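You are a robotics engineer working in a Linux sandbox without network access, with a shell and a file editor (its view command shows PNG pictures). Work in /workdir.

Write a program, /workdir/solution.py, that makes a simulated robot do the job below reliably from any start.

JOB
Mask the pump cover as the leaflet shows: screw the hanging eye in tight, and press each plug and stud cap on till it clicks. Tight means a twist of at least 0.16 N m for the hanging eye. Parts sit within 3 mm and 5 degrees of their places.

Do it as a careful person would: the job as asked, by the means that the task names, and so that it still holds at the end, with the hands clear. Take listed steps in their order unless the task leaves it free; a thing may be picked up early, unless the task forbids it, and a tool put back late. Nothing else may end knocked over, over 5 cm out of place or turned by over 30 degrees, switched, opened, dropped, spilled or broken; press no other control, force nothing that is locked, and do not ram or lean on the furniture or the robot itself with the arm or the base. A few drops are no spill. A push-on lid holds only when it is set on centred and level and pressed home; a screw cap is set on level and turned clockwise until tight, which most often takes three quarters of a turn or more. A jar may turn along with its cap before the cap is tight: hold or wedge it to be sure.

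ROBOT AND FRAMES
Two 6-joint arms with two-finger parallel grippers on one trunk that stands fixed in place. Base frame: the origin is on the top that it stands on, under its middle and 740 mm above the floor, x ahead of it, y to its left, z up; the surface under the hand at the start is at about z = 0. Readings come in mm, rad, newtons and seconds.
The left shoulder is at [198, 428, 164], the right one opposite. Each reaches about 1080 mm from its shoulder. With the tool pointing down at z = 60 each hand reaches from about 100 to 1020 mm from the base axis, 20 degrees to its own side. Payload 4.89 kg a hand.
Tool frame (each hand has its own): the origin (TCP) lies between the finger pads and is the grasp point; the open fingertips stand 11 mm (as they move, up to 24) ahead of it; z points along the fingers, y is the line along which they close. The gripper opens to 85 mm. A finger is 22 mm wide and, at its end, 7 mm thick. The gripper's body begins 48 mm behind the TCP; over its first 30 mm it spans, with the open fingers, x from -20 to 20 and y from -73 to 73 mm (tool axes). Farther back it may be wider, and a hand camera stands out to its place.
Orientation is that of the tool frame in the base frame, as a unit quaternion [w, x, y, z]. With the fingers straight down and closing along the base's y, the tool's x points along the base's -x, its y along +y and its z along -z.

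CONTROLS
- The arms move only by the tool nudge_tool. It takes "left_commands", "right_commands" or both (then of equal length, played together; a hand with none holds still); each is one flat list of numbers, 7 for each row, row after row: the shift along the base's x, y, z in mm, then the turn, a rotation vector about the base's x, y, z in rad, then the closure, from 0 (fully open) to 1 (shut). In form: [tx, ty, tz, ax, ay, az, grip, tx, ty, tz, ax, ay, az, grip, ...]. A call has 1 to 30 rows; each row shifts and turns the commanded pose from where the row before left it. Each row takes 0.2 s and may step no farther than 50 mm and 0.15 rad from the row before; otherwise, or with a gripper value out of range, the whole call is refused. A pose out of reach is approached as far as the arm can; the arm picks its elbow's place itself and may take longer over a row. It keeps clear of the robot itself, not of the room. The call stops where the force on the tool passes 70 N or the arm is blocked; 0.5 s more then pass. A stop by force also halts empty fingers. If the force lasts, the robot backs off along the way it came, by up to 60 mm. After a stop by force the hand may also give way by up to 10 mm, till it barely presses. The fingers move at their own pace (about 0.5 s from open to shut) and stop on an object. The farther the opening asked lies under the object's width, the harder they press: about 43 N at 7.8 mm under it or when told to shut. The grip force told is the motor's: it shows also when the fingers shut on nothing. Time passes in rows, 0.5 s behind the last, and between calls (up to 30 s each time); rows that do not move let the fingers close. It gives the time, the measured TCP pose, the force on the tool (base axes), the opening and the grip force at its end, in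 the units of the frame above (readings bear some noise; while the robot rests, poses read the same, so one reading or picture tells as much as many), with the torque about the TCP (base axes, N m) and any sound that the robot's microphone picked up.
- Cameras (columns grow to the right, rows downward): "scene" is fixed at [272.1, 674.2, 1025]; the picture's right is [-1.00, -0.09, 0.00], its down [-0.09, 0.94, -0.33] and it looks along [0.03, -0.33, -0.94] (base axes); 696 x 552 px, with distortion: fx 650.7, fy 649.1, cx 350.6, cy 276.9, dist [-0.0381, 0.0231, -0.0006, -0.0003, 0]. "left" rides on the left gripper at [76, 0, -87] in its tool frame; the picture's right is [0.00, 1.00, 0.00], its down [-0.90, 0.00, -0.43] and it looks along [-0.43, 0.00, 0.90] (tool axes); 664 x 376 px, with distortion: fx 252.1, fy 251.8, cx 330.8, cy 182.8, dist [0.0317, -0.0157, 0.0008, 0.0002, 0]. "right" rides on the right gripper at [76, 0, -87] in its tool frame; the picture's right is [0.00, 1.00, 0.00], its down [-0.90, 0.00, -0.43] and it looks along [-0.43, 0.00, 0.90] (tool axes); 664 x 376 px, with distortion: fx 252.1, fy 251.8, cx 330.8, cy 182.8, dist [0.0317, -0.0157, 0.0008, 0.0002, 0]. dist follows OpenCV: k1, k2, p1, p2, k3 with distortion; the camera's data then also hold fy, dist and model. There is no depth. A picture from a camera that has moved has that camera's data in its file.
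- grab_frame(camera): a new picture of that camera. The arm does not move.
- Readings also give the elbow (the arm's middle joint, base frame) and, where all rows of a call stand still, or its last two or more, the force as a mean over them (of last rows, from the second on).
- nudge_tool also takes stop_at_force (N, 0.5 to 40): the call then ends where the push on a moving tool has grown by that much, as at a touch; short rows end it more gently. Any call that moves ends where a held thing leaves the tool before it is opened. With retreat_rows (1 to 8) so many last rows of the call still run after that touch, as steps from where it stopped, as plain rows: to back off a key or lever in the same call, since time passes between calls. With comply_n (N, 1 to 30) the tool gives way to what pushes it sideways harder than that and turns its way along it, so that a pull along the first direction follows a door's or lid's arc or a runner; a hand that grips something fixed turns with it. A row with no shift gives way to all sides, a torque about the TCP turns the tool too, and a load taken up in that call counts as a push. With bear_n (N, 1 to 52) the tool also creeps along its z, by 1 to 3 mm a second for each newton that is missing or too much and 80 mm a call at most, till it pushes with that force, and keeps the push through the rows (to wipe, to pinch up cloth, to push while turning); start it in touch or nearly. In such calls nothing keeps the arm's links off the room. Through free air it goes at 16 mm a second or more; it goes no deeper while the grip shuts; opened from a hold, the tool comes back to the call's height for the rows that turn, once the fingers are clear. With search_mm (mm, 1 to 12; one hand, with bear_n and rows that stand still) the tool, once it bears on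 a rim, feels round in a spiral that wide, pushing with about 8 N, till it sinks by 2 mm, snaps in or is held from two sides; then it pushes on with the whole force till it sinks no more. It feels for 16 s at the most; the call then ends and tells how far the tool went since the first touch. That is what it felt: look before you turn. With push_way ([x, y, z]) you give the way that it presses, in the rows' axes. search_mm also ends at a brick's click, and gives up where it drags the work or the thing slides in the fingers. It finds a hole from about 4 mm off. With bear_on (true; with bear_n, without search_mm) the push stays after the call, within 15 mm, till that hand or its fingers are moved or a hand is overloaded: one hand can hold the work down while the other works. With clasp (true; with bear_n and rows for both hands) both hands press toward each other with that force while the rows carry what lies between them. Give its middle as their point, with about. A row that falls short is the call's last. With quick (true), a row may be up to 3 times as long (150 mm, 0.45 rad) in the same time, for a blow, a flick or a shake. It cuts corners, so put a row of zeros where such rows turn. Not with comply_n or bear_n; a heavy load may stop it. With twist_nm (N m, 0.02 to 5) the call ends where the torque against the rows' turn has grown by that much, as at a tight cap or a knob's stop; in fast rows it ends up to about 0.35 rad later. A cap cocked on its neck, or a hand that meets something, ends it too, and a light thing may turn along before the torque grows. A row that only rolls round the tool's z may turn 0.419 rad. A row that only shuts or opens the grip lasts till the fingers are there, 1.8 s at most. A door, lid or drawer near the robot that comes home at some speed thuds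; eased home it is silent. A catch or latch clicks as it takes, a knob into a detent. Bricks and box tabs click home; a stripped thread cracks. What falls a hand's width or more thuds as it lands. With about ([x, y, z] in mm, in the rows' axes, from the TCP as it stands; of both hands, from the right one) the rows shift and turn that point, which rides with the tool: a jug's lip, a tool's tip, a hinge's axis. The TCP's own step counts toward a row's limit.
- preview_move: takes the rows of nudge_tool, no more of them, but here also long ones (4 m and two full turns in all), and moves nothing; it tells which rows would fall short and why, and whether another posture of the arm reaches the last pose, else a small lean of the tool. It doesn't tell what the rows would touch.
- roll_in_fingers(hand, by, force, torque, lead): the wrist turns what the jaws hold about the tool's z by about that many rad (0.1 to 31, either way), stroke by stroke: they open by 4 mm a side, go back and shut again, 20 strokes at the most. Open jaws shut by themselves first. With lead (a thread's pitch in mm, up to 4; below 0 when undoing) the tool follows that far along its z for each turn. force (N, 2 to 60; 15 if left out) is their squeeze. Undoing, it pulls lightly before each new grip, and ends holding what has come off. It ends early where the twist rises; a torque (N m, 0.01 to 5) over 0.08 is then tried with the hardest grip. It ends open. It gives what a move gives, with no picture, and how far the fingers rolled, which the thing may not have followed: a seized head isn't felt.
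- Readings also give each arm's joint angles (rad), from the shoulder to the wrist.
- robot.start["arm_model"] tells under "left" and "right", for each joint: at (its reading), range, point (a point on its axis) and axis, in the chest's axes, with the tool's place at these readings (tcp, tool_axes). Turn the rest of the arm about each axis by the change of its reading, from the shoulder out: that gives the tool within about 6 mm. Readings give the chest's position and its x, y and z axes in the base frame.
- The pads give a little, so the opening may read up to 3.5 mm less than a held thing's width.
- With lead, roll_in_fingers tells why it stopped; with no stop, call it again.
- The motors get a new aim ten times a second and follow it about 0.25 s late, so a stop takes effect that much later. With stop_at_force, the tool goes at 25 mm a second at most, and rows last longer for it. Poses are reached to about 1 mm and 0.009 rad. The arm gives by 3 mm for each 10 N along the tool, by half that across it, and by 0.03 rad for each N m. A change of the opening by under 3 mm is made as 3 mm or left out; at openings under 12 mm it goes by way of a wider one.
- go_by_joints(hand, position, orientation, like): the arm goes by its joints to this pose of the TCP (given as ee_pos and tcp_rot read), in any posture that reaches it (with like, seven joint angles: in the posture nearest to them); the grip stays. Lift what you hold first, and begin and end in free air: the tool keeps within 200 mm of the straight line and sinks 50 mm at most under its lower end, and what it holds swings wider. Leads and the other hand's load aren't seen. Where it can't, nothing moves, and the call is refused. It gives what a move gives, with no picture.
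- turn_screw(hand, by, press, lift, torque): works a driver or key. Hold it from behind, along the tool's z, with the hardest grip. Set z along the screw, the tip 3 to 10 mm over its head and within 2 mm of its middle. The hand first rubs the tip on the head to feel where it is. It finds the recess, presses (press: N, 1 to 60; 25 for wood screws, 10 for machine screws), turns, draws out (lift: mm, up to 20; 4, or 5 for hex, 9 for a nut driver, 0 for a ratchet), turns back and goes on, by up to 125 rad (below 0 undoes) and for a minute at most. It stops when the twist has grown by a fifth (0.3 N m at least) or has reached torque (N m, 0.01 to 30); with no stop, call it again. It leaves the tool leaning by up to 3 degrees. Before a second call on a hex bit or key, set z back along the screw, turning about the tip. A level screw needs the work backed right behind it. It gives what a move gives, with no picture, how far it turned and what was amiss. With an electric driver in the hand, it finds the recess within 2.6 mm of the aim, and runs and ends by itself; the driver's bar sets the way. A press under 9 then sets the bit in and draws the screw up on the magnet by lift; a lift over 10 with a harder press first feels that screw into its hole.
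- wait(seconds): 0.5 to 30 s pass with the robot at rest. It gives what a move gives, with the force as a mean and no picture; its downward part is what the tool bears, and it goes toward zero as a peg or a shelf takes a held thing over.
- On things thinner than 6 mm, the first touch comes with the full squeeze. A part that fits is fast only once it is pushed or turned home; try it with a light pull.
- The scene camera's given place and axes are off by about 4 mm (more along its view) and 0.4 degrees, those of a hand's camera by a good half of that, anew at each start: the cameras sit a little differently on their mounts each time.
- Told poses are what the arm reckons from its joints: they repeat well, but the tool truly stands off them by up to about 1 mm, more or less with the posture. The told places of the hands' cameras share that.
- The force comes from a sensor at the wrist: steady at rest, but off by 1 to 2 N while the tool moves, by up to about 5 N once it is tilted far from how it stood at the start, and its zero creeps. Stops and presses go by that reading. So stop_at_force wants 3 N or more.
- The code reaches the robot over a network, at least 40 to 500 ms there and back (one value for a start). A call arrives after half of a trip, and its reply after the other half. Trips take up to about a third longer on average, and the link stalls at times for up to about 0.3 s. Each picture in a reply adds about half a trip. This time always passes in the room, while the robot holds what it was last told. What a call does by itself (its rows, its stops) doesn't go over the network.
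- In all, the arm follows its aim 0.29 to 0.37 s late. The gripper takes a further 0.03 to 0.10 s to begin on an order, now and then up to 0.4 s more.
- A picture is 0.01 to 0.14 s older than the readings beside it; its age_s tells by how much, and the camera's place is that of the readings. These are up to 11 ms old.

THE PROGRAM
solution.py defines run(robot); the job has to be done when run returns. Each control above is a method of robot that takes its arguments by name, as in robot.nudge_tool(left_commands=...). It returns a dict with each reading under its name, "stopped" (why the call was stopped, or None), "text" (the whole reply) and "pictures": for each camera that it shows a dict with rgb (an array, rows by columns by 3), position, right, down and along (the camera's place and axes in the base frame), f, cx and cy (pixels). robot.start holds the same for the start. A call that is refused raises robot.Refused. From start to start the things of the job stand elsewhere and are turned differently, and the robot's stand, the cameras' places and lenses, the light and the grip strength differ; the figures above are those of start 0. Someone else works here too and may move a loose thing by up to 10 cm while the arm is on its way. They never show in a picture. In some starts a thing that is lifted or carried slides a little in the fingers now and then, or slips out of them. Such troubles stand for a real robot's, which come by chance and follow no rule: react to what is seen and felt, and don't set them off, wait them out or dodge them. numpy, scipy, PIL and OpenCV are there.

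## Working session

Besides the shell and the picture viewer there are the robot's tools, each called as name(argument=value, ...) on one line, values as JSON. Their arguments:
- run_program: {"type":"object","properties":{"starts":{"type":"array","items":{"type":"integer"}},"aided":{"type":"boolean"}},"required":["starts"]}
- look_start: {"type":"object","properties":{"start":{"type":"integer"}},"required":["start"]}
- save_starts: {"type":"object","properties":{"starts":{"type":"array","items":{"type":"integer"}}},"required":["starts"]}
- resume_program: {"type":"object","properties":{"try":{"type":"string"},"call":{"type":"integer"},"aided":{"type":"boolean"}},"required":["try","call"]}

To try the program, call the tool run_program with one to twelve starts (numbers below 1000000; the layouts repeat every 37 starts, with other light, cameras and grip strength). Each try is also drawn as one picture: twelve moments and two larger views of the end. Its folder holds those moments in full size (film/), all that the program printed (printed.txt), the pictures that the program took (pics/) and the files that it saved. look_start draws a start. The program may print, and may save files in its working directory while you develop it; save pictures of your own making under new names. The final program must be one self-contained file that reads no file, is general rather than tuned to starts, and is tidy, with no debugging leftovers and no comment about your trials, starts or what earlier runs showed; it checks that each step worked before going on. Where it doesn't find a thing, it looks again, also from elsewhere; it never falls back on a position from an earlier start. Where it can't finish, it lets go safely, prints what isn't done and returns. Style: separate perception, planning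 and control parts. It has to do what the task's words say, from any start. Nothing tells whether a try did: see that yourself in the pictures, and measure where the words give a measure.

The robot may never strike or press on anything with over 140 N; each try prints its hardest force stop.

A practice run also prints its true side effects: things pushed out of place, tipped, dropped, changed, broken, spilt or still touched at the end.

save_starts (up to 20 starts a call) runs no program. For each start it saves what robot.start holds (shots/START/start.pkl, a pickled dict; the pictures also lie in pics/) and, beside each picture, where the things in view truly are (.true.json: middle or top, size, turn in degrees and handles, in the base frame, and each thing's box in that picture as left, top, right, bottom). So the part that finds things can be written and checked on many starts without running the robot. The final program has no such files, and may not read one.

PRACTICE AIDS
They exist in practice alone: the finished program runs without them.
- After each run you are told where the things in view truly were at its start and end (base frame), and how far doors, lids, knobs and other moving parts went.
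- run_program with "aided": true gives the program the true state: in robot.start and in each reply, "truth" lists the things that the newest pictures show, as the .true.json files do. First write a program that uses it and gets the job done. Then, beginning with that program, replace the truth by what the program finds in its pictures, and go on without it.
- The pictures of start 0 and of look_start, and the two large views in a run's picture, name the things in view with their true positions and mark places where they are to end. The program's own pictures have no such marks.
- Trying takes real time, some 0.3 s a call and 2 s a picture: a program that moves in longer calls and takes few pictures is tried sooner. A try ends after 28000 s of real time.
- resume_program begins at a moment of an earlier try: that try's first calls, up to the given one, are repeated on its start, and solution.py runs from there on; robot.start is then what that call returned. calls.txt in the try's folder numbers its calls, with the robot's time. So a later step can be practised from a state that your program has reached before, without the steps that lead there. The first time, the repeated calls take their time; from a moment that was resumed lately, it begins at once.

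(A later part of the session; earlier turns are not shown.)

```bash
cd /workdir && cat dev/src/44_worker.py dev/src/50_job.py; cat dev/x_record.py; cat dev/build.py
```

```text
# ======================================================================================
# Control: what one arm does at the bench
# ======================================================================================

class Worker:
    # Where a part is tried, in turn, if it does not go into its seat: along the tool's x-z plane, and across it.
    PECKS = [(0, 0), (1.1, 0), (-1.1, 0), (2.2, 0), (-2.2, 0), (0.6, 1.1), (-0.6, -1.1), (-0.6, 1.1), (0.6, -1.1), (3.3, 0), (-3.3, 0)]
    MOST_PUSH = 52.0        # N
    TIGHT = 0.23            # N m, a good margin over the 0.16 that is asked

    def __init__(self, arm, other, scene, planner):
        self.arm, self.other, self.scene, self.planner, self.chain = arm, other, scene, planner, arm.chain
        self.held = None    # the part in the fingers, with its pose in the tool frame
        self.width = 0.0    # of that part between the pads

    # ---- getting about ----

    def space(self, opening):
        low = self.scene.strip(Scene.FRONT, Scene.WALL, 25)
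        return Space(self.chain, self.scene.solids() + self.other.chain.solids(self.other.joints) + [low], opening, self.held)

    def travel(self, joints, opening=FULL_OPENING, then=()):
        """Goes to a posture; empty fingers take the given opening on the way."""
        if not self.held:
            self.arm.asked = opening
        self.arm.follow(self.space(self.width if self.held else opening).route(self.arm.joints, joints), then)

    def hover_over(self, tool, opening):
        self.planner.failed.append(tool)
        self.travel(self.chain.joints(tool.shifted(UP * HOVER)), opening, [tool])
        self.planner.failed.pop()
        self.arm.settle(tool.shifted(UP * HOVER))

    def park(self):
        self.travel(self.planner.parking[self.chain])

    def views_from(self, postures):
        """Pictures from those of the postures that can be reached."""
        views = []
        for joints in postures:
            try:
                self.travel(joints)
                views.append(self.arm.look())
            except Failure:
                self.withdraw()
        if len(views) < min(2, len(postures)):
            raise Failure("the camera cannot be brought into place")
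        return views

    def views_of(self, target, count=3, distance=175, variety=0.0):
        return self.views_from(viewpoints(self.space(FULL_OPENING), self.arm.joints, target, distance, count, variety))

    def views_down(self, places, way):
        """Pictures straight down from the places, with their upper edge toward way."""
        axes = pointing_down(azimuth_of(way), CAMERA_SLANT)
        return self.views_from([self.chain.joints(camera_pose(place, axes)) for place in places])

    def withdraw(self):
        """Gets the hand out of the work after a failure; a part that it still holds is laid down."""
        arm = self.arm
        arm.rest()
        if self.held and arm.opening < 4:
            self.scene.loose.append(replace(self.held, pose=lying_pose(self.held.kind, arm.pose.p, 0.0), likeness=1.0))
            self.held = None
        if not self.held and arm.asked < arm.opening + 2:
            arm.set_opening(min(arm.opening + RELEASE, FULL_OPENING))
        if arm.pose.p[2] < 120:
            arm.rise(HOVER if arm.pose.p[2] < 90 else HOVER / 2)
        if self.held:
            self.lay(self.planner.laying(self.chain, self.held, self.width, arm.pose.p))

    # ---- taking and placing ----

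    def pick(self, part, grasp):
        arm = self.arm
        self.hover_over(grasp.tool, grasp.opening)
        if not still_there(arm.look(), part, self.scene.hiders()):
            raise Failure(f"the {part.kind.name} has moved")
        if arm.glide(grasp.tool, step=5, stop_at_force=6) and arm.pose.gap(grasp.tool)[0] > 2:
            self.planner.failed.append(grasp.tool)
            raise Failure("the fingers met something on their way down")
        arm.settle(grasp.tool)
        arm.set_opening(0)
        if arm.opening < 5:
            self.planner.failed.append(grasp.tool)
            raise Failure(f"the fingers missed the {part.kind.name}")
        self.scene.loose.remove(part)
        self.held, self.width = grasp.held, max(grasp.width, arm.opening)
        arm.glide(grasp.tool.shifted(UP * HOVER), step=8)
        if arm.opening < 4:
            raise Failure("the part slipped out of the fingers")

    def let_go(self):
        """Opens the fingers and takes them away upward; gives the part as it is left."""
        arm = self.arm
        part, self.held = replace(self.held, pose=arm.pose @ self.held.pose, likeness=1.0), None
        self.scene.loose.append(part)
        arm.set_opening(min(self.width + RELEASE, FULL_OPENING))
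        arm.glide(arm.pose.shifted(UP * HOVER), step=6)
        return part

    def lay(self, placing):
        if placing is None:
            raise Failure(f"no place to lay the {self.held.kind.name} down")
        self.hover_over(placing.tool, placing.opening)
        self.arm.glide(placing.tool.shifted(UP * 12), step=5, stop_at_force=6)
        self.arm.glide(placing.tool.shifted(UP * 0.3), step=1.5, stop_at_force=4)
        return self.let_go()

    def stand_in_seat(self):
        """Stands the part in hand in a free seat and lets go; gives (seat, part)."""
        arm = self.arm
        self.held = seen_in_hand(arm.look(), self.held)
        placing = self.planner.seating(self.chain, self.held, self.width)
        target, seat = placing.tool @ self.held.pose, placing.seat
        self.hover_over(placing.tool, placing.opening)
        goal = self.aim(target)
        if goal.gap(placing.tool)[0] > 8 or goal.gap(placing.tool)[1] > 0.2:
            raise Failure(f"the {seat.kind.name} has shifted in the fingers")
        if arm.glide(goal.shifted(UP * (seat.entry + 6)), step=5, stop_at_force=6):
            self.planner.failed.append(placing.tool)
            raise Failure("the hand met something on its way to the seat")
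        if not self.lead_in(self.aim(target), seat):
            self.planner.failed.append(placing.tool)
            raise Failure(f"the {seat.kind.name} does not go into its seat")
        return seat, self.let_go()

    def aim(self, target):
        """The tool pose that brings the part to a target on the cover, by a picture that shows them both."""
        view, scene = self.arm.look(), self.scene
        self.held = seen_in_hand(view, self.held)
        in_the_way = solids_of([replace(self.held, pose=view.tool @ self.held.pose), *scene.fitted.values()])
        cover = seen_cover(view, scene.cover, in_the_way)
        return cover @ scene.cover.inverse() @ target @ self.held.pose.inverse()

    def lead_in(self, goal, seat):
        """Lowers the part gently, at one place after another, till it sinks into its seat."""
        arm, across = self.arm, unit(at_height(goal.R[:, 1], 0))
        for along, aside in self.PECKS:
            tried = goal.shifted(along * np.cross(across, UP) + aside * across)
            arm.settle(tried.shifted(UP * (seat.entry + 2.5)), 0.25)
            arm.glide(tried, step=0.8, stop_at_force=4)
            if seat.entry - (arm.pose.p[2] - goal.p[2]) > 3.5:
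                return True
            arm.rise(goal.p[2] + seat.entry + 2.5 - arm.pose.p[2])
        return False

    # ---- fastening ----

    def press(self, placing):
        """Presses with the shut fingertips, ever harder; tells whether it clicked."""
        arm, clicks = self.arm, self.arm.link.clicks
        self.hover_over(placing.tool, 0)
        arm.glide(placing.tool.shifted(UP * 9), step=5, stop_at_force=6)
        arm.rest()
        idle = arm.force[2]
        if not arm.glide(placing.tool.shifted(-4 * UP), step=0.8, stop_at_force=4):
            raise Failure("the fingertips found nothing to press")
        while arm.link.clicks == clicks and arm.force[2] - idle < self.MOST_PUSH and arm.pose.p[2] > placing.tool.p[2] - 8:
            arm.send([(0, 0, -0.8, 0, 0, 0)] * 3)
        arm.rise(HOVER)
        return arm.link.clicks > clicks

    def screw(self, eye, sweep):
        """Turns the eye stroke by stroke till it is tight; gives the azimuth of its ring's axis."""
        arm, axis, ring = self.arm, at_height(eye.pose.p, EYE_GRIP), azimuth_of(eye.pose.R[:, 0])

        def upright(azimuth):
            return Pose(axis, pointing_down(azimuth))

        for count in range(int(7 * 2 * np.pi / sweep.stroke)):
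            # The pads meet the ring's faces or, after an odd number of quarter turns, its rim.
            left = (ring + np.pi / 2 - sweep.end - 0.05) % sweep.stroke + 0.05
            start = upright(sweep.end + left)
            if count:
                self.roll_to(sweep.end + left, upright)
            else:
                self.hover_over(start, EYE_OPENING)
                if arm.glide(start, step=3, stop_at_force=6):
                    raise Failure("the fingers met something on their way to the eye")
            arm.settle(start)
            arm.rest()
            force, twist = arm.force, arm.twist
            arm.set_opening(0)
            if arm.opening < 4:
                raise Failure("the eye is not in its seat")
            steps = int(left / 0.13) + 1
            if arm.send([np.r_[-UP * THREAD_PITCH / (2 * np.pi), -UP] * left / steps] * steps, twist_nm=0.1):
                tight = self.tighten(twist, sweep.end)
            else:
                tight = False
            ring -= sweep.end + left - azimuth_of(arm.pose.R[:, 0])
            axis = axis + at_height(np.clip(0.05 * (arm.force - force), -0.7, 0.7), 0)
            arm.set_opening(EYE_OPENING)
            if tight:
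                arm.rise(HOVER)
                return ring
        raise Failure("the eye does not get tight")

    def roll_to(self, azimuth, upright):
        """Turns the open hand back, anticlockwise."""
        now = azimuth_of(self.arm.pose.R[:, 0])
        way = (azimuth - now + 0.5) % (2 * np.pi) - 0.5
        self.arm.through([self.arm.pose] + [upright(now + share * way) for share in np.linspace(0, 1, int(abs(way) / 0.13) + 2)[1:]])

    def tighten(self, idle, end):
        """Turns on in small steps, to a little past the azimuth end at most; tells whether the eye is tight."""
        arm = self.arm
        while True:
            arm.rest()
            if arm.twist - idle >= self.TIGHT:
                return True
            if np.sin(azimuth_of(arm.pose.R[:, 0]) - end) < -0.1:
                return False
            arm.send([np.r_[0, 0, 0, -UP * np.clip(0.7 * (self.TIGHT - arm.twist + idle), 0.02, 0.1)]])


# ======================================================================================
# The job
# ======================================================================================

class Job:
    ATTEMPTS = 10       # for each part

    def __init__(self, robot):
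        link, self.scene = Link(robot), Scene(robot.start)
        arms = [Arm(link, side) for side in (self.scene.near_side, self.scene.far_side)]
        self.planner = Planner(self.scene, [arm.chain for arm in arms])
        self.near, self.far = (Worker(arm, other, self.scene, self.planner) for arm, other in (arms, arms[::-1]))
        self.worker, self.surveys = self.near, 0

    def run(self):
        self.far.arm.rise(max(400 - self.far.arm.pose.p[2], 1))
        self.far.park()
        for _ in range(3):
            for kind in (EYE, *COLOURED):
                while self.scene.free_seats(kind):
                    self.persist(self.fit_next, kind)
            self.persist(self.check_all)
            if len(self.scene.fitted) == len(SEATS):
                return
        raise Failure("parts do not stay in their seats")

    def persist(self, step, *arguments):
        """Repeats a step till it says that it is done; after a failure the hand first withdraws."""
        trouble, stuck = Failure("the step does not come to an end"), False
        for _ in range(self.ATTEMPTS):
            try:
                if stuck:
                    self.worker.withdraw()
                    stuck = False
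                if step(*arguments):
                    return
            except Failure as failure:
                trouble, stuck = failure, True
        raise trouble

    def use(self, chain):
        """Parks the working arm and takes the other one, if need be."""
        if chain is not self.worker.chain:
            self.worker.park()
            self.worker = self.near if chain is self.near.chain else self.far
            if self.scene.whole:
                self.calibrate([])

    def chains(self):
        """Both arms, the working one first."""
        return [self.worker.chain, self.worker.other.chain]

    # ---- looking ----

    def survey(self):
        """Looks the whole bench over; each time from other places."""
        scene, shift = self.scene, (0, 70, -70)[self.surveys % 3]
        scene.whole, self.surveys = False, self.surveys + 1
        self.use(self.near.chain)
        row = scene.place(np.linspace(680, 110, 5) + shift, np.array([30, 70, 20, 70, 50]), 400)
        views = self.worker.views_down(row, -scene.back)
        scene.spot_cover(views)
        others = self.worker.views_down(scene.place(np.array([230, 560]) + shift, np.array([80, 80]), 400), scene.back)
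        scene.spot_leaflet(views + others)
        views = self.calibrate(views) + others
        scene.spot_leaflet(views)
        scene.spot_holders(views)
        scene.review(views)
        scene.whole = True

    def calibrate(self, views):
        """Measures the cover, and the working arm's camera with it; gives all views used."""
        views = views + self.worker.views_of(self.scene.cover.p + 30 * UP, 4 if views else 5, 200, variety=0.4)
        fit = calibrate(views, self.scene.cover, solids_of(self.scene.fitted.values()))
        if fit.support < 0.3:
            self.scene.whole = False
            raise Failure("the cover cannot be made out")
        self.scene.move_cover(fit.pose)
        return views

    def inspect(self, part):
        """Looks at a part from close by, and follows it if it has been moved; gives it as it is now."""
        scene, kind = self.scene, part.kind
        for _ in range(3):
            aim = part.pose.p
            views = self.worker.views_of(aim)
            scene.loose.remove(part)
            scene.review(views, aim)
            part = min(scene.loose_of(kind), key=lambda other: norm(other.pose.p - aim) - 300 * other.likeness * (kind is EYE), default=None)
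            if part is None or norm(part.pose.p - aim) > 130:
                break
            if norm(part.pose.p - aim) < 25:
                if kind is not EYE or part.likeness > 0.38:
                    return part
                scene.loose.remove(part)
                break
        raise Failure(f"the {kind.name} is not where it was seen")

    def look_at_seat(self, seat, part):
        """The part as it stands in its seat; None if it does not."""
        views = self.worker.views_of(part.pose.p, 2 if seat.kind is not EYE else 3)
        self.scene.refit_cover(views)
        return self.scene.standing_part(views, seat, part.pose)

    def check_all(self):
        """Looks whether every part is still home; those that are not count as loose again."""
        scene = self.scene
        views = self.worker.views_of(scene.cover.p + 40 * UP, 4, 230)
        scene.refit_cover(views)
        for seat, part in list(scene.fitted.items()):
            if not scene.is_home(seat, scene.standing_part(views, seat, part.pose)):
                scene.loose.append(scene.fitted.pop(seat))
        return True

    # ---- doing ----

    def fit_next(self, kind):
        """Takes one more part of a kind a stage on; tells whether it is home."""
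        scene = self.scene
        if not scene.whole or not scene.loose_of(kind):
            self.survey()
        parts = scene.loose_of(kind)[:1 if kind is EYE else None]
        if not parts:
            raise Failure(f"no {kind.name} is to be seen")
        for part in parts:
            if scene.seat_under(part):
                return self.fasten(scene.seat_under(part), part)
        plan = self.planner.transfer(parts, self.chains())
        self.use(plan.chain)
        part = self.inspect(plan.part)
        if scene.seat_under(part):
            return False
        plan = self.planner.transfer([part], [plan.chain])
        if plan.direct:
            self.worker.pick(part, plan.grasp)
            return self.fasten(*self.worker.stand_in_seat())
        laying = self.planner.laying(plan.chain, plan.grasp.held, plan.grasp.width, part.pose.p, part)
        if laying is None:
            self.planner.failed.append(plan.grasp.tool)
            raise Failure(f"no place to lay the {kind.name} down")
        self.worker.pick(part, plan.grasp)
        self.worker.lay(laying)
        return False

    def fasten(self, seat, part):
        scene = self.scene
        yaw = azimuth_of(scene.cover.R.T @ part.pose.R[:, 0])
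        seen = self.look_at_seat(seat, replace(part, pose=seated_pose(scene.cover, seat, seat.depth, yaw)))
        scene.loose.remove(part)
        if seen is None or scene.seat_under(seen) is not seat:
            scene.loose.append(replace(part, pose=lying_pose(seat.kind, part.pose.p, 0.0, COVER_PLATE[2])))
            raise Failure(f"the {seat.kind.name} does not stand in its seat")
        part = replace(seen, pose=seated_pose(scene.cover, seat, seat.depth, azimuth_of(scene.cover.R.T @ seen.pose.R[:, 0])))
        scene.loose.append(part)
        if seat.kind is EYE:
            chain, sweep = self.planner.sweep(part, self.chains())
            self.use(chain)
            yaw = self.worker.screw(part, sweep) - azimuth_of(scene.cover.R[:, 0])
        else:
            chain, placing = self.planner.pressing(part, self.chains())
            self.use(chain)
            if not self.worker.press(placing):
                raise Failure(f"the {seat.kind.name} did not click")
        scene.loose = [other for other in scene.loose if other is not part and other.kind is not EYE]
        scene.fitted[seat] = replace(part, pose=seated_pose(scene.cover, seat, seat.depth + seat.travel, yaw))
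        return True

    def finish(self):
        """Leaves the hands empty and clear of the work, and tells what is not done."""
        try:
            self.persist(lambda: self.worker.withdraw() or True)
        except Failure as failure:
            print(f"The hand could not withdraw: {failure}.")
        for kind in (EYE, *COLOURED):
            if self.scene.free_seats(kind):
                print(f"Not done: {len(self.scene.free_seats(kind))} x {kind.name}.")


def run(robot):
    job = Job(robot)
    try:
        job.run()
    except Failure as failure:
        print(f"Giving up: {failure}.")
    job.finish()

import pickle as _pickle, time as _time, functools as _ft
np.set_printoptions(precision=1,suppress=True,linewidth=200)
_LOG=[]; _TR=[]
class _Recorder:
    def __init__(s, robot):
        s._r=robot; s.start=robot.start; s.Refused=robot.Refused; s.log=_LOG; _LOG.append(('start',{},s._strip(robot.start)))
    @staticmethod
    def _strip(r):
        r=dict(r); r['pictures']={k:{a:b for a,b in v.items() if a!='rgb'} for k,v in r.get('pictures',{}).items()}; return r
    def __getattr__(s, name):
        def call(**a):
            r=getattr(s._r,name)(**a); s.log.append((name,a,s._strip(r))); return r
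        return call
def _t(*a): _TR.append(f'[{len(_LOG)-1}] '+' '.join(str(x) for x in a))
def _deg(x): return f'{np.degrees(x):.0f}'
def _d(x):
    if isinstance(x,Part): return f'<{x.kind.colour} {x.pose.p} az{_deg(azimuth_of(x.pose.axis))} el{_deg(np.arcsin(np.clip(x.pose.axis[2],-1,1)))} s{x.support:.2f} l{x.likeness:.2f}>'
    if isinstance(x,Transfer): return f'{x.chain.side} {"direct" if x.direct else "relay"} {x.part.kind.colour}{x.part.pose.p} tilt{_deg(np.arccos(-x.grasp.tool.R[2,2].clip(-1,1))*np.sign(x.grasp.tool.R[2,0]))} slant{_deg(slant_of(x.grasp.held))} w{x.grasp.width:.0f}/{x.grasp.opening:.0f} m{x.grasp.merit:.1f}'
    if isinstance(x,Placing): return f'{x.tool.p} m{x.merit:.1f} lean{_deg(np.arccos(-x.tool.R[2,2].clip(-1,1))*np.sign(x.tool.R[2,0]))}'+(f' seat{SEATS.index(x.seat)}' if x.seat else '')
    if isinstance(x,Sweep): return f'end{_deg(x.end)} stroke{_deg(x.stroke)} m{x.merit:.1f}'
    if isinstance(x,Fit): return f'{x.pose.p} yaw{np.degrees(azimuth_of(x.pose.R[:,0])):.2f} s{x.support:.2f} n{x.seen}'
    if isinstance(x,Pose): return f'{x.p}'
    if isinstance(x,Chain): return x.side
    if isinstance(x,Seat): return f'seat{SEATS.index(x)}'
    if isinstance(x,tuple): return ' '.join(map(_d,x))
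    return str(x)
_OBJ=[]
def _wrap(owner,name,show=lambda a,r:_d(r),keep=None):
    f=getattr(owner,name) if owner else globals()[name]
    def g(*a,**k):
        c=_time.process_time()
        try: r=f(*a,**k)
        except Failure as e:
            if not hasattr(e,'told'): e.told=1; _t('!!',name,e)
            raise
        c=_time.process_time()-c
        if show: _t(name,show(a,r),f'({c:.0f}s)' if c>3 else '')
        if keep: _OBJ.append((name,len(_LOG)-1,keep(a,r)))
        return r
    setattr(owner,name,g) if owner else globals().__setitem__(name,g)
_pp=lambda P:(P.p,P.R)
_wrap(None,'calibrate',lambda a,r:_d(r)+f' mount{a[0][0].mount.step[:3]}',lambda a,r:(_pp(r.pose),a[0][0].mount.step.copy()))
_wrap(None,'seen_in_hand',lambda a,r:f'foot{r.pose(-UP*r.kind.foot)-a[1].pose(-UP*r.kind.foot)} rot{np.degrees(turn_vector(r.pose.R@a[1].pose.R.T))} s{r.support:.2f}',lambda a,r:(r.kind.name,_pp(a[1].pose),_pp(r.pose)))
_wrap(None,'seen_cover',lambda a,r:f'{r.p-a[1].p}',lambda a,r:(_pp(a[1]),_pp(r)))
_wrap(Scene,'review',lambda a,r:' '.join(map(_d,a[0].loose)) if len(a)<3 else '')
_wrap(Scene,'standing_part',lambda a,r:_d(r)+(f' d{r.pose.p-a[3].p}' if r else ''),lambda a,r:(a[2].kind.name,_pp(a[3])))
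for _n in ('transfer','laying','seating','pressing','sweep'): _wrap(Planner,_n)
for _n in ('press','screw','lay'): _wrap(Worker,_n)
_wrap(Worker,'pick',lambda a,r:f'w{a[0].arm.opening}',lambda a,r:(a[1].kind.name,_pp(a[1].pose),_pp(a[2].tool)))
_wrap(Worker,'lead_in',lambda a,r:f'{r} off{a[0].arm.pose.p-a[1].p} F{a[0].arm.force}',lambda a,r:(_pp(a[1]),r))
_wrap(Worker,'tighten',lambda a,r:f'{r} {a[0].arm.twist-a[1]:.3f}')
for _n in ('withdraw','travel','stand_in_seat'): _wrap(Worker,_n,None)
_wrap(Job,'inspect')
for _n in ('fit_next','check_all'): _wrap(Job,_n,None)
_run=run
def run(robot):
    rec=_Recorder(robot); t=_time.time(); c=_time.process_time()
    try: _run(rec)
    finally:
        _pickle.dump(rec.log,open('log.pkl','wb')); _pickle.dump(_OBJ,open('obj.pkl','wb')); open('trace.txt','w').write('\n'.join(_TR)+'\n')
        print('wall',round(_time.time()-t),'cpu',round(_time.process_time()-c),'calls',len(_LOG),'failures',[l.split('!! ')[1] for l in _TR if '!!' in l])
import sys,glob
src=''.join(open(f).read() for f in sorted(glob.glob('/workdir/dev/src/*.py')))
open('/workdir/dev/sol.py','w').write(src)
for extra in sys.argv[1:]: src+='\n'+open('/workdir/dev/'+extra).read()
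open('/workdir/solution.py','w').write(src.rstrip()+'\n')
```

```bash
cd /workdir && cat dev/ana.py; cat tmp/a2.py; ls runs/022_start25 | head -20; head -c 9000 runs/022_start25/trace.txt
```

```text
from data import *
KINDS={k.name:k for k in (EYE,)+COLOURED}
class Run:
    def __init__(s,d):
        s.d=d=glob.glob(f'/workdir/runs/{d}*')[0]; s.log=pickle.load(open(d+'/log.pkl','rb')); s.obj=pickle.load(open(d+'/obj.pkl','rb'))
        fs=[f for f in sorted(glob.glob(d+'/pics/*.png'),key=lambda f:int(f.split('/')[-1].split('_')[0])) if '/000_' not in f]
        s.files=dict(zip([i for i,(n,a,r) in enumerate(s.log) if n=='grab_frame'],fs)); s.start=s.log[0][2]
    def reading(s,i):
        while 'left_ee_pos' not in s.log[i][2]: i-=1
        return s.log[i][2]
    def tool(s,i,side):
        r=s.reading(i); return Pose(np.array(r[side+'_ee_pos']),Rotation.from_quat(np.roll(r[side+'_tcp_rot'],-1)).as_matrix())
    def view(s,i):
        n,a,r=s.log[i]; side=a['camera']; p=dict(r['pictures'][side]); p['rgb']=cv2.imread(s.files[i])[...,::-1].copy(); m=Mount()
        c=[(j,x) for n,j,x in s.obj if n=='calibrate' and s.log[j][1].get('camera')==side]
        if c: m.step=([x for j,x in c if j<=i] or [c[0][1]])[-1][1]
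        rd=s.reading(i); v=View(p,m,s.tool(i,side),rd[side+'_gripper_width'],Chain(side,s.start).solids(np.delete(rd[side+'_joint angles'],2))[:4]); v.truth=r.get('truth',[]); v.side=side; v.i=i
        return v
    def views(s,a,b): return [s.view(i) for i in s.files if a<=i<=b]
    def of(s,name): return [(i,x) for n,i,x in s.obj if n==name]
def outline(v,kind,P):
    return P((eye_outline(v,P) if kind is EYE else hull_outline(v,P,kind.profile))[0])
def label(im,t):
    im=im.copy(); cv2.putText(im,str(t),(3,14),0,.45,(255,255,0),1); return im
import sys; sys.path.insert(0,'/workdir/dev')
from ana import *
R=Run(sys.argv[1]); V=len(sys.argv)>2
for i,(k,pp,tl) in R.of('pick'):
    kind=KINDS[k]; part=Pose(*pp); tool=Pose(*tl); c=part.p-(8*part.axis if kind is EYE else 0); plan=tool.local(c); side=[a for a in R.log[i][1] if 'commands' in a][0].split('_')[0]
    out=[]; j=i; last=None
    while j<len(R.log):
        n,a,r=R.log[j]
        if n=='nudge_tool' and a[side+'_commands'][-1]<.999: break
        if side+'_ee_pos' in r:
            T=R.tool(j,side); ts=named(r.get('truth',[]),k)
            if ts:
                t=min(ts,key=lambda t:norm(T.local(t['centre'])-plan)); ax=T.R@tool.R.T@part.axis
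                d=np.r_[T.local(t['centre'])-plan,t['tilt']-np.degrees(np.arccos(ax[2].clip(-1,1)))]
                if last is None or norm((d-last)*[1,1,1,.5])>1.6 or r['stopped'] and 'left' in r['stopped']: out.append(f"[{j} t{r['time']:.0f} w{r[side+'_gripper_width']}] {d.round(1)}"+(' LEFT' if r['stopped'] and 'left' in r['stopped'] else '')); last=d
                if norm(d[:3])>25: break
        j+=1
    print(k,' '.join(out))
calls.txt
film
film.png
log.pkl
obj.pkl
pics
printed.txt
solution.py
trace.txt
[36] calibrate [342.5 174.2  -0. ] yaw47.81 s0.89 n3043 mount[-3.4  1.  -5.9] 
[36] review <steel [581.8 422.5   6.3] az-5 el-17 s0.45 l0.49> <red [241.5 452.3  16. ] az0 el90 s0.77 l0.55> <blue [284.6 301.7   7.4] az3 el8 s0.82 l0.61> <blue [389.3 368.3   7.4] az-109 el8 s0.86 l0.60> <green [103.1 -55.    7. ] az-96 el0 s0.86 l0.61> <green [245.1 347.    7. ] az-128 el0 s0.83 l0.61> <green [206.9   8.2   7. ] az-80 el0 s0.84 l0.61> <green [255.1  53.6   8.5] az30 el6 s0.85 l0.60> (13s)
[36] transfer left direct steel[581.8 422.5   6.3] tilt-45 slant62 w36/48 m14.0 
[45] review  
[45] inspect <steel [581.9 422.1   6.6] az-8 el-10 s0.39 l0.56> 
[45] transfer left direct steel[581.9 422.1   6.6] tilt45 slant55 w36/48 m15.2 
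[57] pick w36.0 
[58] seen_in_hand foot[-2.4  0.   3.7] rot[-0.8 -6.3  1.1] s0.49 
[58] seating [313.8 226.1  66.7] m5.4 lean-49 seat0 
[64] seen_in_hand foot[-2.4  1.7  1.5] rot[-1.7 -4.5  1.5] s0.56 
[64] seen_cover [0.2 0.1 0.4] 
[66] seen_in_hand foot[ 0.9 -0.7 -0.2] rot[ 0.7  0.4 -0.5] s0.57 
[66] seen_cover [-0.   0.   0.2] 
[121] lead_in False off[1.1 2.9 8.1] F[ 0.6 -0.1 -0.8] 
[121] !! stand_in_seat the hanging eye does not go into its seat
[123] laying [447.  452.8  23.5] m15.0 lean55 (4s)
[132] lay <steel [441.8 441.5   8.6] az60 el-10 s0.57 l1.00> 
[132] transfer left direct steel[441.8 441.5   8.6] tilt50 slant50 w36/48 m15.6 
[141] review  
[141] inspect <steel [440.8 442.    6.6] az61 el-10 s0.38 l0.57> 
[141] transfer left direct steel[440.8 442.    6.6] tilt45 slant55 w36/48 m15.2 
[153] pick w35.5 
[154] seen_in_hand foot[ 2.1 -1.1  0. ] rot[ 0.8  4.4 -2.2] s0.38 
[154] seating [318.4 225.4  64.2] m5.4 lean-59 seat0 
[159] seen_in_hand foot[-4.6  2.2  3.2] rot[ -2.2 -10.    3. ] s0.59 
[159] seen_cover [-0.1 -0.   0.2] 
[161] seen_in_hand foot[-1.3 -0.3  1.2] rot[ 0.4 -3.6  0.3] s0.62 
[161] seen_cover [-0.2 -0.1  0.4] 
[216] lead_in False off[1.9 3.  8.5] F[ 0.9  0.1 -0.3] 
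[216] !! stand_in_seat the hanging eye does not go into its seat
[218] laying [447.3 451.8  23.8] m15.2 lean54 (4s)
[220] !! travel the part slipped out of the fingers
[223] transfer left relay steel[406.1 332.1   6.6] tilt0 slant100 w36/48 m10.3 
[232] review  
[241] review  
[241] inspect <steel [321.4 347.2   6.2] az-7 el-18 s0.34 l0.57> 
[241] transfer left direct steel[321.4 347.2   6.2] tilt50 slant58 w36/48 m12.6 
[253] pick w36.0 
[254] seen_in_hand foot[-3.6 -1.8  5.6] rot[ 1.1 -8.2 -1.7] s0.49 
[254] seating [318.9 225.1  65.6] m5.4 lean-50 seat0 
[260] seen_in_hand foot[-1.5 -1.6  0.8] rot[ 2.2 -4.4 -2.8] s0.51 
[260] seen_cover [-0.1  0.1  0.3] 
[262] seen_in_hand foot[-0.1  0.3  0.5] rot[-0.8 -2.1 -0. ] s0.61 
[262] seen_cover [-0.   0.   0.2] 
[281] lead_in True off[-1.8 -1.9 -0.1] F[ 1.8 -2.7  1.4] 
[292] standing_part <steel [304.2 209.1  57.9] az81 el89 s0.68 l1.00> d[ 0.2 -0.  -0.1] 
[292] sweep left end75 stroke180 m16.4 
[363] tighten True 0.230 
[365] screw -23.972817259679672 
[365] transfer left direct red[241.5 452.3  16. ] tilt24 slant24 w38/50 m16.5 
[374] review  
[374] inspect <red [241.9 451.4  15.9] az0 el90 s0.89 l0.57> 
[374] transfer left direct red[241.9 451.4  15.9] tilt24 slant24 w38/50 m16.5 
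[383] pick w36.0 
[384] seen_in_hand foot[-1.5 -0.1  0.6] rot[-0.1 -1.9 -0.1] s0.83 
[384] seating [353.7 168.9  85.1] m5.4 lean26 seat1 
[390] seen_in_hand foot[-1.4  0.   1.3] rot[-0.1 -1.2 -0.3] s0.83 
[390] seen_cover [-0.  -0.2 -0.2] 
[392] seen_in_hand foot[-0.3  0.8 -0.7] rot[-0.9 -0.9 -0.3] s0.95 
[392] seen_cover [ 0.1 -0.  -0.2] 
[396] lead_in True off[ 0.   0.5 -0.4] F[ 0.7 -0.4  0.1] 
[404] standing_part <red [352.4 166.2  51.9] az178 el86 s0.89 l1.00> d[ 1.   0.1 -2.1] 
[404] pressing left [351.4 166.1  94.5] m1.0 lean0 
[415] press True 
[415] transfer left direct blue[284.8 301.5   7.4] tilt32 slant50 w19/31 m16.0 
[424] review  
[424] inspect <blue [284.7 301.4   7.4] az3 el8 s0.89 l0.64> 
[424] transfer left direct blue[284.7 301.4   7.4] tilt32 slant50 w19/31 m16.0 
[431] pick w18.0 
[432] seen_in_hand foot[-4.4  0.3  7.3] rot[-0.5 -8.9  0.5] s0.83 
[432] seating [292.4 104.4  71.6] m5.4 lean-41 seat2 
[436] seen_in_hand foot[-0.8  0.4  0.3] rot[ 0.1 -1.6  0.2] s0.73 
[436] seen_cover [-0.   0.2 -0. ] 
[438] seen_in_hand foot[0.  0.  0.4] rot[ 1.2 -1.  -0.6] s0.71 
[438] seen_cover [-0.  0. -0.] 
[491] lead_in False off[-0.9 -3.   9.3] F[-0.2  0.6  0. ] 
[491] !! stand_in_seat the small plug does not go into its seat
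[493] laying [437.1 514.5  29.8] m16.0 lean43 (5s)
[502] lay <blue [424.  494.9   8. ] az60 el8 s0.71 l1.00> 
[502] transfer left direct blue[424.  494.9   8. ] tilt-32 slant50 w19/31 m16.1 
[511] review  
[511] inspect <blue [425.2 495.7   7.4] az59 el8 s0.79 l0.63> 
[511] transfer left direct blue[425.2 495.7   7.4] tilt-32 slant50 w19/31 m16.0 
[523] pick w18.0 
[524] seen_in_hand foot[-0.  -0.4  0.8] rot[0.1 1.7 0.1] s0.92 
[524] seating [399.4 237.5  67.9] m5.4 lean49 seat3 
[529] seen_in_hand foot[-2.2  0.3  8.5] rot[-0.5  3.5 -0.5] s0.90 
[529] seen_cover [0.2 0.  0. ] 
[529] !! stand_in_seat the small plug has shifted in the fingers
[531] laying [438.4 518.2  30.6] m16.0 lean-37 (5s)
[533] !! travel the part slipped out of the fingers
[536] transfer left direct blue[439.  513.9   7.4] tilt-32 slant50 w19/31 m16.0 
[545] review  
[545] inspect <blue [455.1 495.2   7.4] az-94 el8 s0.82 l0.63> 
[545] transfer left direct blue[455.1 495.2   7.4] tilt-32 slant50 w19/31 m16.0 
[555] pick w18.0 
[556] seen_in_hand foot[-1.2  0.1 -0.1] rot[-0.5  1.  -0.6] s0.86 
[556] seating [398.7 236.8  68. ] m5.4 lean49 seat3 
[560] seen_in_hand foot[-2.1  0.3  8.6] rot[-0.4  3.7 -0.5] s0.90 
[560] seen_cover [0.1 0.1 0.1] 
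[560] !! stand_in_seat the small plug has shifted in the fingers
[562] laying [447.7 480.7  29.5] m16.0 lean-37 (5s)
[571] lay <blue [424.9 494.5   8. ] az-30 el8 s0.90 l1.00> 
[571] transfer left direct blue[424.9 494.5   8. ] tilt-32 slant50 w19/31 m16.1 
[580] review  
[580] inspect <blue [432.1 489.8   7.4] az-32 el8 s0.84 l0.63> 
[580] transfer left direct blue[432.1 489.8   7.4] tilt-32 slant50 w19/31 m16.0 
[590] pick w17.7 
[591] seen_in_hand foot[-1.   0.4  0.1] rot[-0.4  1.6 -0.3] s0.84 
[591] seating [399.  236.4  68.1] m5.4 lean49 seat3 
[597] seen_in_hand foot[-1.4 -0.1 -0.2] rot[-0.4 -3.3 -0.3] s0.77 
[597] seen_cover [0.1 0.1 0.1] 
[599] seen_in_hand foot[ 0.5 -0.   6.2] rot[-0.   7.3  0.1] s0.95 
[599] seen_cover [ 0.2 -0.   0.1] 
[603] lead_in True off[ 0.3 -0.5  0.7] F[ 0.5 -0.6  2.9] 
[611] standing_part None 
[611] !! fit_next the small plug does not stand in its seat
[614] transfer left relay blue[391.4 377.   13.1] tilt0 slant122 w19/31 m10.7 
[623] review  
[623] inspect <blue [389.4 368.4   7.4] az-109 el8 s0.86 l0.63> 
[623] transfer left direct blue[389.4 368.4   7.4] tilt-32 slant50 w19/31 m16.0 
[634] pick w18.0 
[635] seen_in_hand foot[-0.8 -0.3  0.5] rot[0.1 2.3 0.1] s0.83 
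[635] seating [398.8 236.5  68.4] m5.4 lean48 seat3 
[639] seen_in_hand foot[-2.5  0.4  8.1] rot[-0.4  2.  -0.4] s0.89 
[639] seen_cover [0.  0.1 0.1] 
[639] !! stand_in_seat the small plug has shifted in the fingers
[641] laying [420.4 500.7  29.9] m16.0 lean-36 (6s)
[650] lay <blue [406.2 477.3   7.8] az60 el7 s0.89 l1.00> 
[650] transfer left direct blue[406.2 477.3   7.8] tilt-32 slant51 w19/31 m16.0 
[659] review  
[659] inspect <blue [411.6 484.6   7.4] az56 el8 s0.86 l0.64> 
[659] transfer left direct blue[411.6 484.6   7.4] tilt-32 slant50 w19/31 m16.0 
[671] pick w18.0 
[672] seen_in_hand foot[-0.2  0.2  0.5] rot[-0.6  1.6 -0.6] s0.95 
[672] seating [399.2 237.3  67.8] m5.4 lean49 seat3 
[678] seen_in_hand foot[-0.5  0.1  5.9] rot[-0.4  3.3 -0.2] s0.81 
[678] seen_cover [0.1 0.  0. ] 
[680] seen_in_hand foot[-0.1  0.2  1.8] rot[0.3 2.  0.2] s0.89 
[680] seen_cover [0.1 0.1 0. ] 
[684] lead_in True off[ 0.9 -0.5  0.7] F[0.9 0.  1.1] 
[692] standing_part None 
[692] !! fit_next the small plug does not stand in its seat
[695] transfer left relay blue[389.3 224.3  18.9] tilt0 slant82 w36/48 m8.5 (9s)
[704] review  
[713] review  
[713] inspect <blue [359.3 212.7  20.5] az28 el71 s0.28 l0.55> 
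[713] !! transfer no way to take the small plug
[715] !! transfer no way to take the small plug
[717] !! transfer no way to take the small plug
```

```bash
cd /workdir && head -60 runs/022_start25/calls.txt | cut -c1-220; cat tmp/ed.py; cat tmp/par.sh; cat dev/data.py
```

```text
1 1.9 s nudge_tool
2 2.0 s preview_move
3 5.5 s nudge_tool
4 5.7 s preview_move
5 7.8 s nudge_tool
6 7.9 s grab_frame
7 8.1 s preview_move
8 9.6 s nudge_tool
9 9.7 s grab_frame
10 9.8 s preview_move
11 11.3 s nudge_tool
12 11.4 s grab_frame
13 11.6 s preview_move
14 13.1 s nudge_tool
15 13.2 s grab_frame
16 13.4 s preview_move
17 14.9 s nudge_tool
18 15.0 s grab_frame
19 15.4 s preview_move
20 20.9 s nudge_tool
21 21.0 s grab_frame
22 21.2 s preview_move
23 23.5 s nudge_tool
24 23.6 s grab_frame
25 24.1 s preview_move
26 26.1 s nudge_tool
27 26.2 s grab_frame
28 26.4 s preview_move
29 31.7 s nudge_tool
30 31.8 s grab_frame
31 31.9 s preview_move
32 35.1 s nudge_tool
33 35.2 s grab_frame
34 35.3 s preview_move
35 38.0 s nudge_tool
36 38.0 s grab_frame
37 52.8 s preview_move
38 55.9 s nudge_tool
39 56.0 s grab_frame
40 56.1 s preview_move
41 58.2 s nudge_tool
42 58.3 s grab_frame
43 58.5 s preview_move
44 60.0 s nudge_tool
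45 60.1 s grab_frame
46 62.1 s preview_move
47 65.0 s nudge_tool
48 65.9 s nudge_tool
49 66.8 s nudge_tool
50 67.8 s nudge_tool
51 67.9 s grab_frame
52 70.7 s nudge_tool
53 71.6 s nudge_tool
54 72.5 s nudge_tool
55 73.4 s nudge_tool
56 75.6 s nudge_tool
57 77.5 s nudge_tool
58 77.6 s grab_frame
59 77.8 s preview_move
60 82.2 s nudge_tool
def sub(f,a,b,n=1):
    p='/workdir/dev/src/'+f; s=open(p).read(); assert a in s,(f,a); open(p,'w').write(s.replace(a,b,n))
def between(f,a,b,new):
    p='/workdir/dev/src/'+f; s=open(p).read(); i=s.index(a); j=s.index(b,i) if b else len(s); open(p,'w').write(s[:i]+new+s[j:])
#!/bin/bash
export OMP_NUM_THREADS=1
(timeout 560 python3 $1 0 1 2 3 4 5 6 7 8 9 10 11 12 13 14 15 16 17 > tmp/o1.txt 2>&1 &  timeout 560 python3 $1 18 19 20 21 22 23 24 25 26 27 28 29 30 32 33 34 35 36 > tmp/o2.txt 2>&1; wait); cat tmp/o1.txt tmp/o2.txt
import pickle,glob,cv2,numpy as np,sys
sys.path.insert(0,'/workdir/dev')
import sol
from sol import *
np.set_printoptions(precision=2,suppress=True,linewidth=170)
def load(d):
    log=pickle.load(open(d+'/log.pkl','rb')); files=[f for f in sorted(glob.glob(d+'/pics/*.png'),key=lambda f:int(f.split('/')[-1].split('_')[0])) if '/000_' not in f]; k=0
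    for n,a,r in log:
        for c,p in r['pictures'].items():
            if n=='start': f=f'{d}/pics/000_{c}.png'
            else: f=files[k]; k+=1
            p['rgb']=cv2.imread(f)[...,::-1].copy()
    return log
def views_of(log):
    V=[]; m={'left':Mount(),'right':Mount()}
    for n,a,r in log:
        if 'left_ee_pos' in r: last=r
        if n=='grab_frame':
            s=a['camera']; P=Pose(np.array(last[s+'_ee_pos']),Rotation.from_quat(np.roll(last[s+'_tcp_rot'],-1)).as_matrix())
            v=View(r['pictures'][s],m[s],P,last[s+'_gripper_width']); v.truth=r.get('truth',[]); v.side=s; V.append(v)
    return V
RUNS={int(d.split('start')[1]):d for d in sorted(glob.glob('/workdir/runs/01[6-9]_start*'))}
IDS=sorted(RUNS)
def data(i):
    log=load(RUNS[i]); V=views_of(log); T={}
    for v in V[:5][::-1]:
        for t in v.truth: T[(t['name'],tuple(t['centre']))]=t
    return log,V,list(T.values())
def named(T,n): return [t for t in T if t['name']==n]
def sheet(ims,cols,out='/workdir/tmp/a.png'):
    h=max(i.shape[0] for i in ims); w=max(i.shape[1] for i in ims)
    ims=[np.pad(i if i.ndim==3 else np.dstack([i]*3),((0,h-i.shape[0]),(0,w-i.shape[1]),(0,0))) for i in ims]
    while len(ims)%cols: ims.append(np.zeros_like(ims[0]))
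    cv2.imwrite(out,np.vstack([np.hstack(ims[r:r+cols]) for r in range(0,len(ims),cols)])[...,::-1].clip(0,255).astype(np.uint8))
def crop(v,p,half=45,size=240,pts=None):
    s=v.scale(p)*half; c=v.project(p); k=size/2/s
    M=np.array([[k,0,size/2-k*c[0]],[0,k,size/2-k*c[1]]]); im=cv2.warpAffine(v.rgb,M,(size,size),flags=cv2.INTER_CUBIC)
    if pts is not None:
        for u in v.project(pts)@M[:,:2].T+M[:,2]: cv2.circle(im,tuple(np.round(u).astype(int).tolist()),0,(255,255,0),2 if size>300 else 1)
    return im
CAL=pickle.load(open('/workdir/tmp/cal.pkl','rb'))
def scene(i):
    """calibrated views, truth and truth-based big things"""
    log,V,T=data(i); V[0].mount.step=CAL[i][2]; S=type('S',(),{})(); S.log=log; S.m=m=1 if V[0].side=='left' else -1; S.U,S.W=unit([1,m,0]),unit([1,-m,0])
    fp=lambda t,d=0:flat_pose(*t['centre'][:2],rad(t['yaw']+d))
    S.cover=Pose(*CAL[i][:2]); t=named(T,'leaflet')[0]; lf=fp(t) if fp(t).R[:,1]@S.W>0 else fp(t,180); S.leaflet=lf@Pose(np.array([0,-96.,0]))
    S.block=fp(named(T,'plug block')[0]); S.board=fp(named(T,'peg board')[0]); S.chain=Chain(V[0].side,log[0][2])
    mv=lambda L,P:[s.moved(P) for s in L]
    S.cs,S.ls,S.hs=mv(COVER_SOLIDS,S.cover),mv(LEAFLET_SOLIDS,S.leaflet),mv(BLOCK_SOLIDS,S.block)+mv(BOARD_SOLIDS,S.board)
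    return V,T,S
```

```bash
cd /workdir && for d in runs/017_start*; do echo $d $(stat -c %y $d/log.pkl | cut -c12-19) $(stat -c %y $d/solution.py | cut -c12-19) $(tail -1 $d/calls.txt); done; cat runs/022_start25/printed.txt | tail -5; tail -1 runs/022_start25/calls.txt; sed -i "s/'left' in r\['stopped'\]/'left the tool' in r['stopped']/g" tmp/a2.py; OMP_NUM_THREADS=1 python3 tmp/a2.py 022
```

```text
runs/017_start0 03:54:45 03:53:26 33 59.7 s grab_frame
runs/017_start1 03:55:00 03:53:55 32 46.8 s grab_frame
runs/017_start10 03:54:32 03:53:26 32 47.6 s grab_frame
runs/017_start11 03:54:48 03:53:41 33 48.1 s grab_frame
runs/017_start12 03:54:36 03:53:25 32 49.6 s grab_frame
runs/017_start2 03:55:07 03:53:57 32 53.1 s grab_frame
runs/017_start3 03:55:05 03:53:53 33 54.3 s grab_frame
runs/017_start5 03:54:47 03:53:39 33 45.8 s grab_frame
runs/017_start6 03:54:46 03:53:38 33 50.5 s grab_frame
runs/017_start7 03:55:11 03:53:56 33 55.3 s grab_frame
runs/017_start8 03:54:48 03:53:41 32 47.1 s grab_frame
runs/017_start9 03:54:39 03:53:25 33 50.9 s grab_frame
Giving up: no way to take the small plug.
Not done: 2 x small plug.
Not done: 4 x stud cap.
wall 1590 cpu 128 calls 720 failures ['stand_in_seat the hanging eye does not go into its seat', 'stand_in_seat the hanging eye does not go into its seat', 'travel the part slipped out of the fingers', 'stand_in_seat the small plug does not go into its seat', 'stand_in_seat the small plug has shifted in the fingers', 'travel the part slipped out of the fingers', 'stand_in_seat the small plug has shifted in the fingers', 'fit_next the small plug does not stand in its seat', 'stand_in_seat the small plug has shifted in the fingers', 'fit_next the small plug does not stand in its seat', 'transfer no way to take the small plug', 'transfer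 no way to take the small plug', 'transfer no way to take the small plug']
719 1027.8 s nudge_tool
hanging eye [57 t78 w36.0] [-0.2  0.5 -0.3 -0. ]
hanging eye [153 t198 w35.5] [-0.1 -0.1 -0.4 -0.5] [220 t282 w0.0] [79.  55.1 68.5 27.3] LEFT
hanging eye [253 t317 w36.0] [-0.3 -0.2  0.8 -8.4] [256 t322 w35.5] [-0.1 -1.   0.7 -5.6] [261 t327 w35.5] [ -0.5  -0.5   0.6 -10.9]
large plug [383 t554 w36.0] [-0.   0.4 -0.5  0.5]
small plug [431 t617 w18.0] [ 0.2  0.3  0.  -0.8]
small plug [523 t739 w18.0] [ 0.9  0.2  0.5 -0.5] [533 t759 w0.0] [38.3 25.  32.1 -6. ] LEFT
small plug [555 t787 w18.0] [-0.8  0.1 -0.6  0.7] [564 t804 w17.7] [-1.  -0.3 -1.8 -2.2]
small plug [590 t834 w17.7] [-0.   0.  -0.8 -0.4]
small plug [634 t882 w18.0] [-0.5 -0.7 -0.4 -0.3] [643 t900 w17.7] [-0.1 -0.6 -1.9 -3.4]
small plug [671 t933 w18.0] [ 0.9 -0.1  0.3 -0.4]
```

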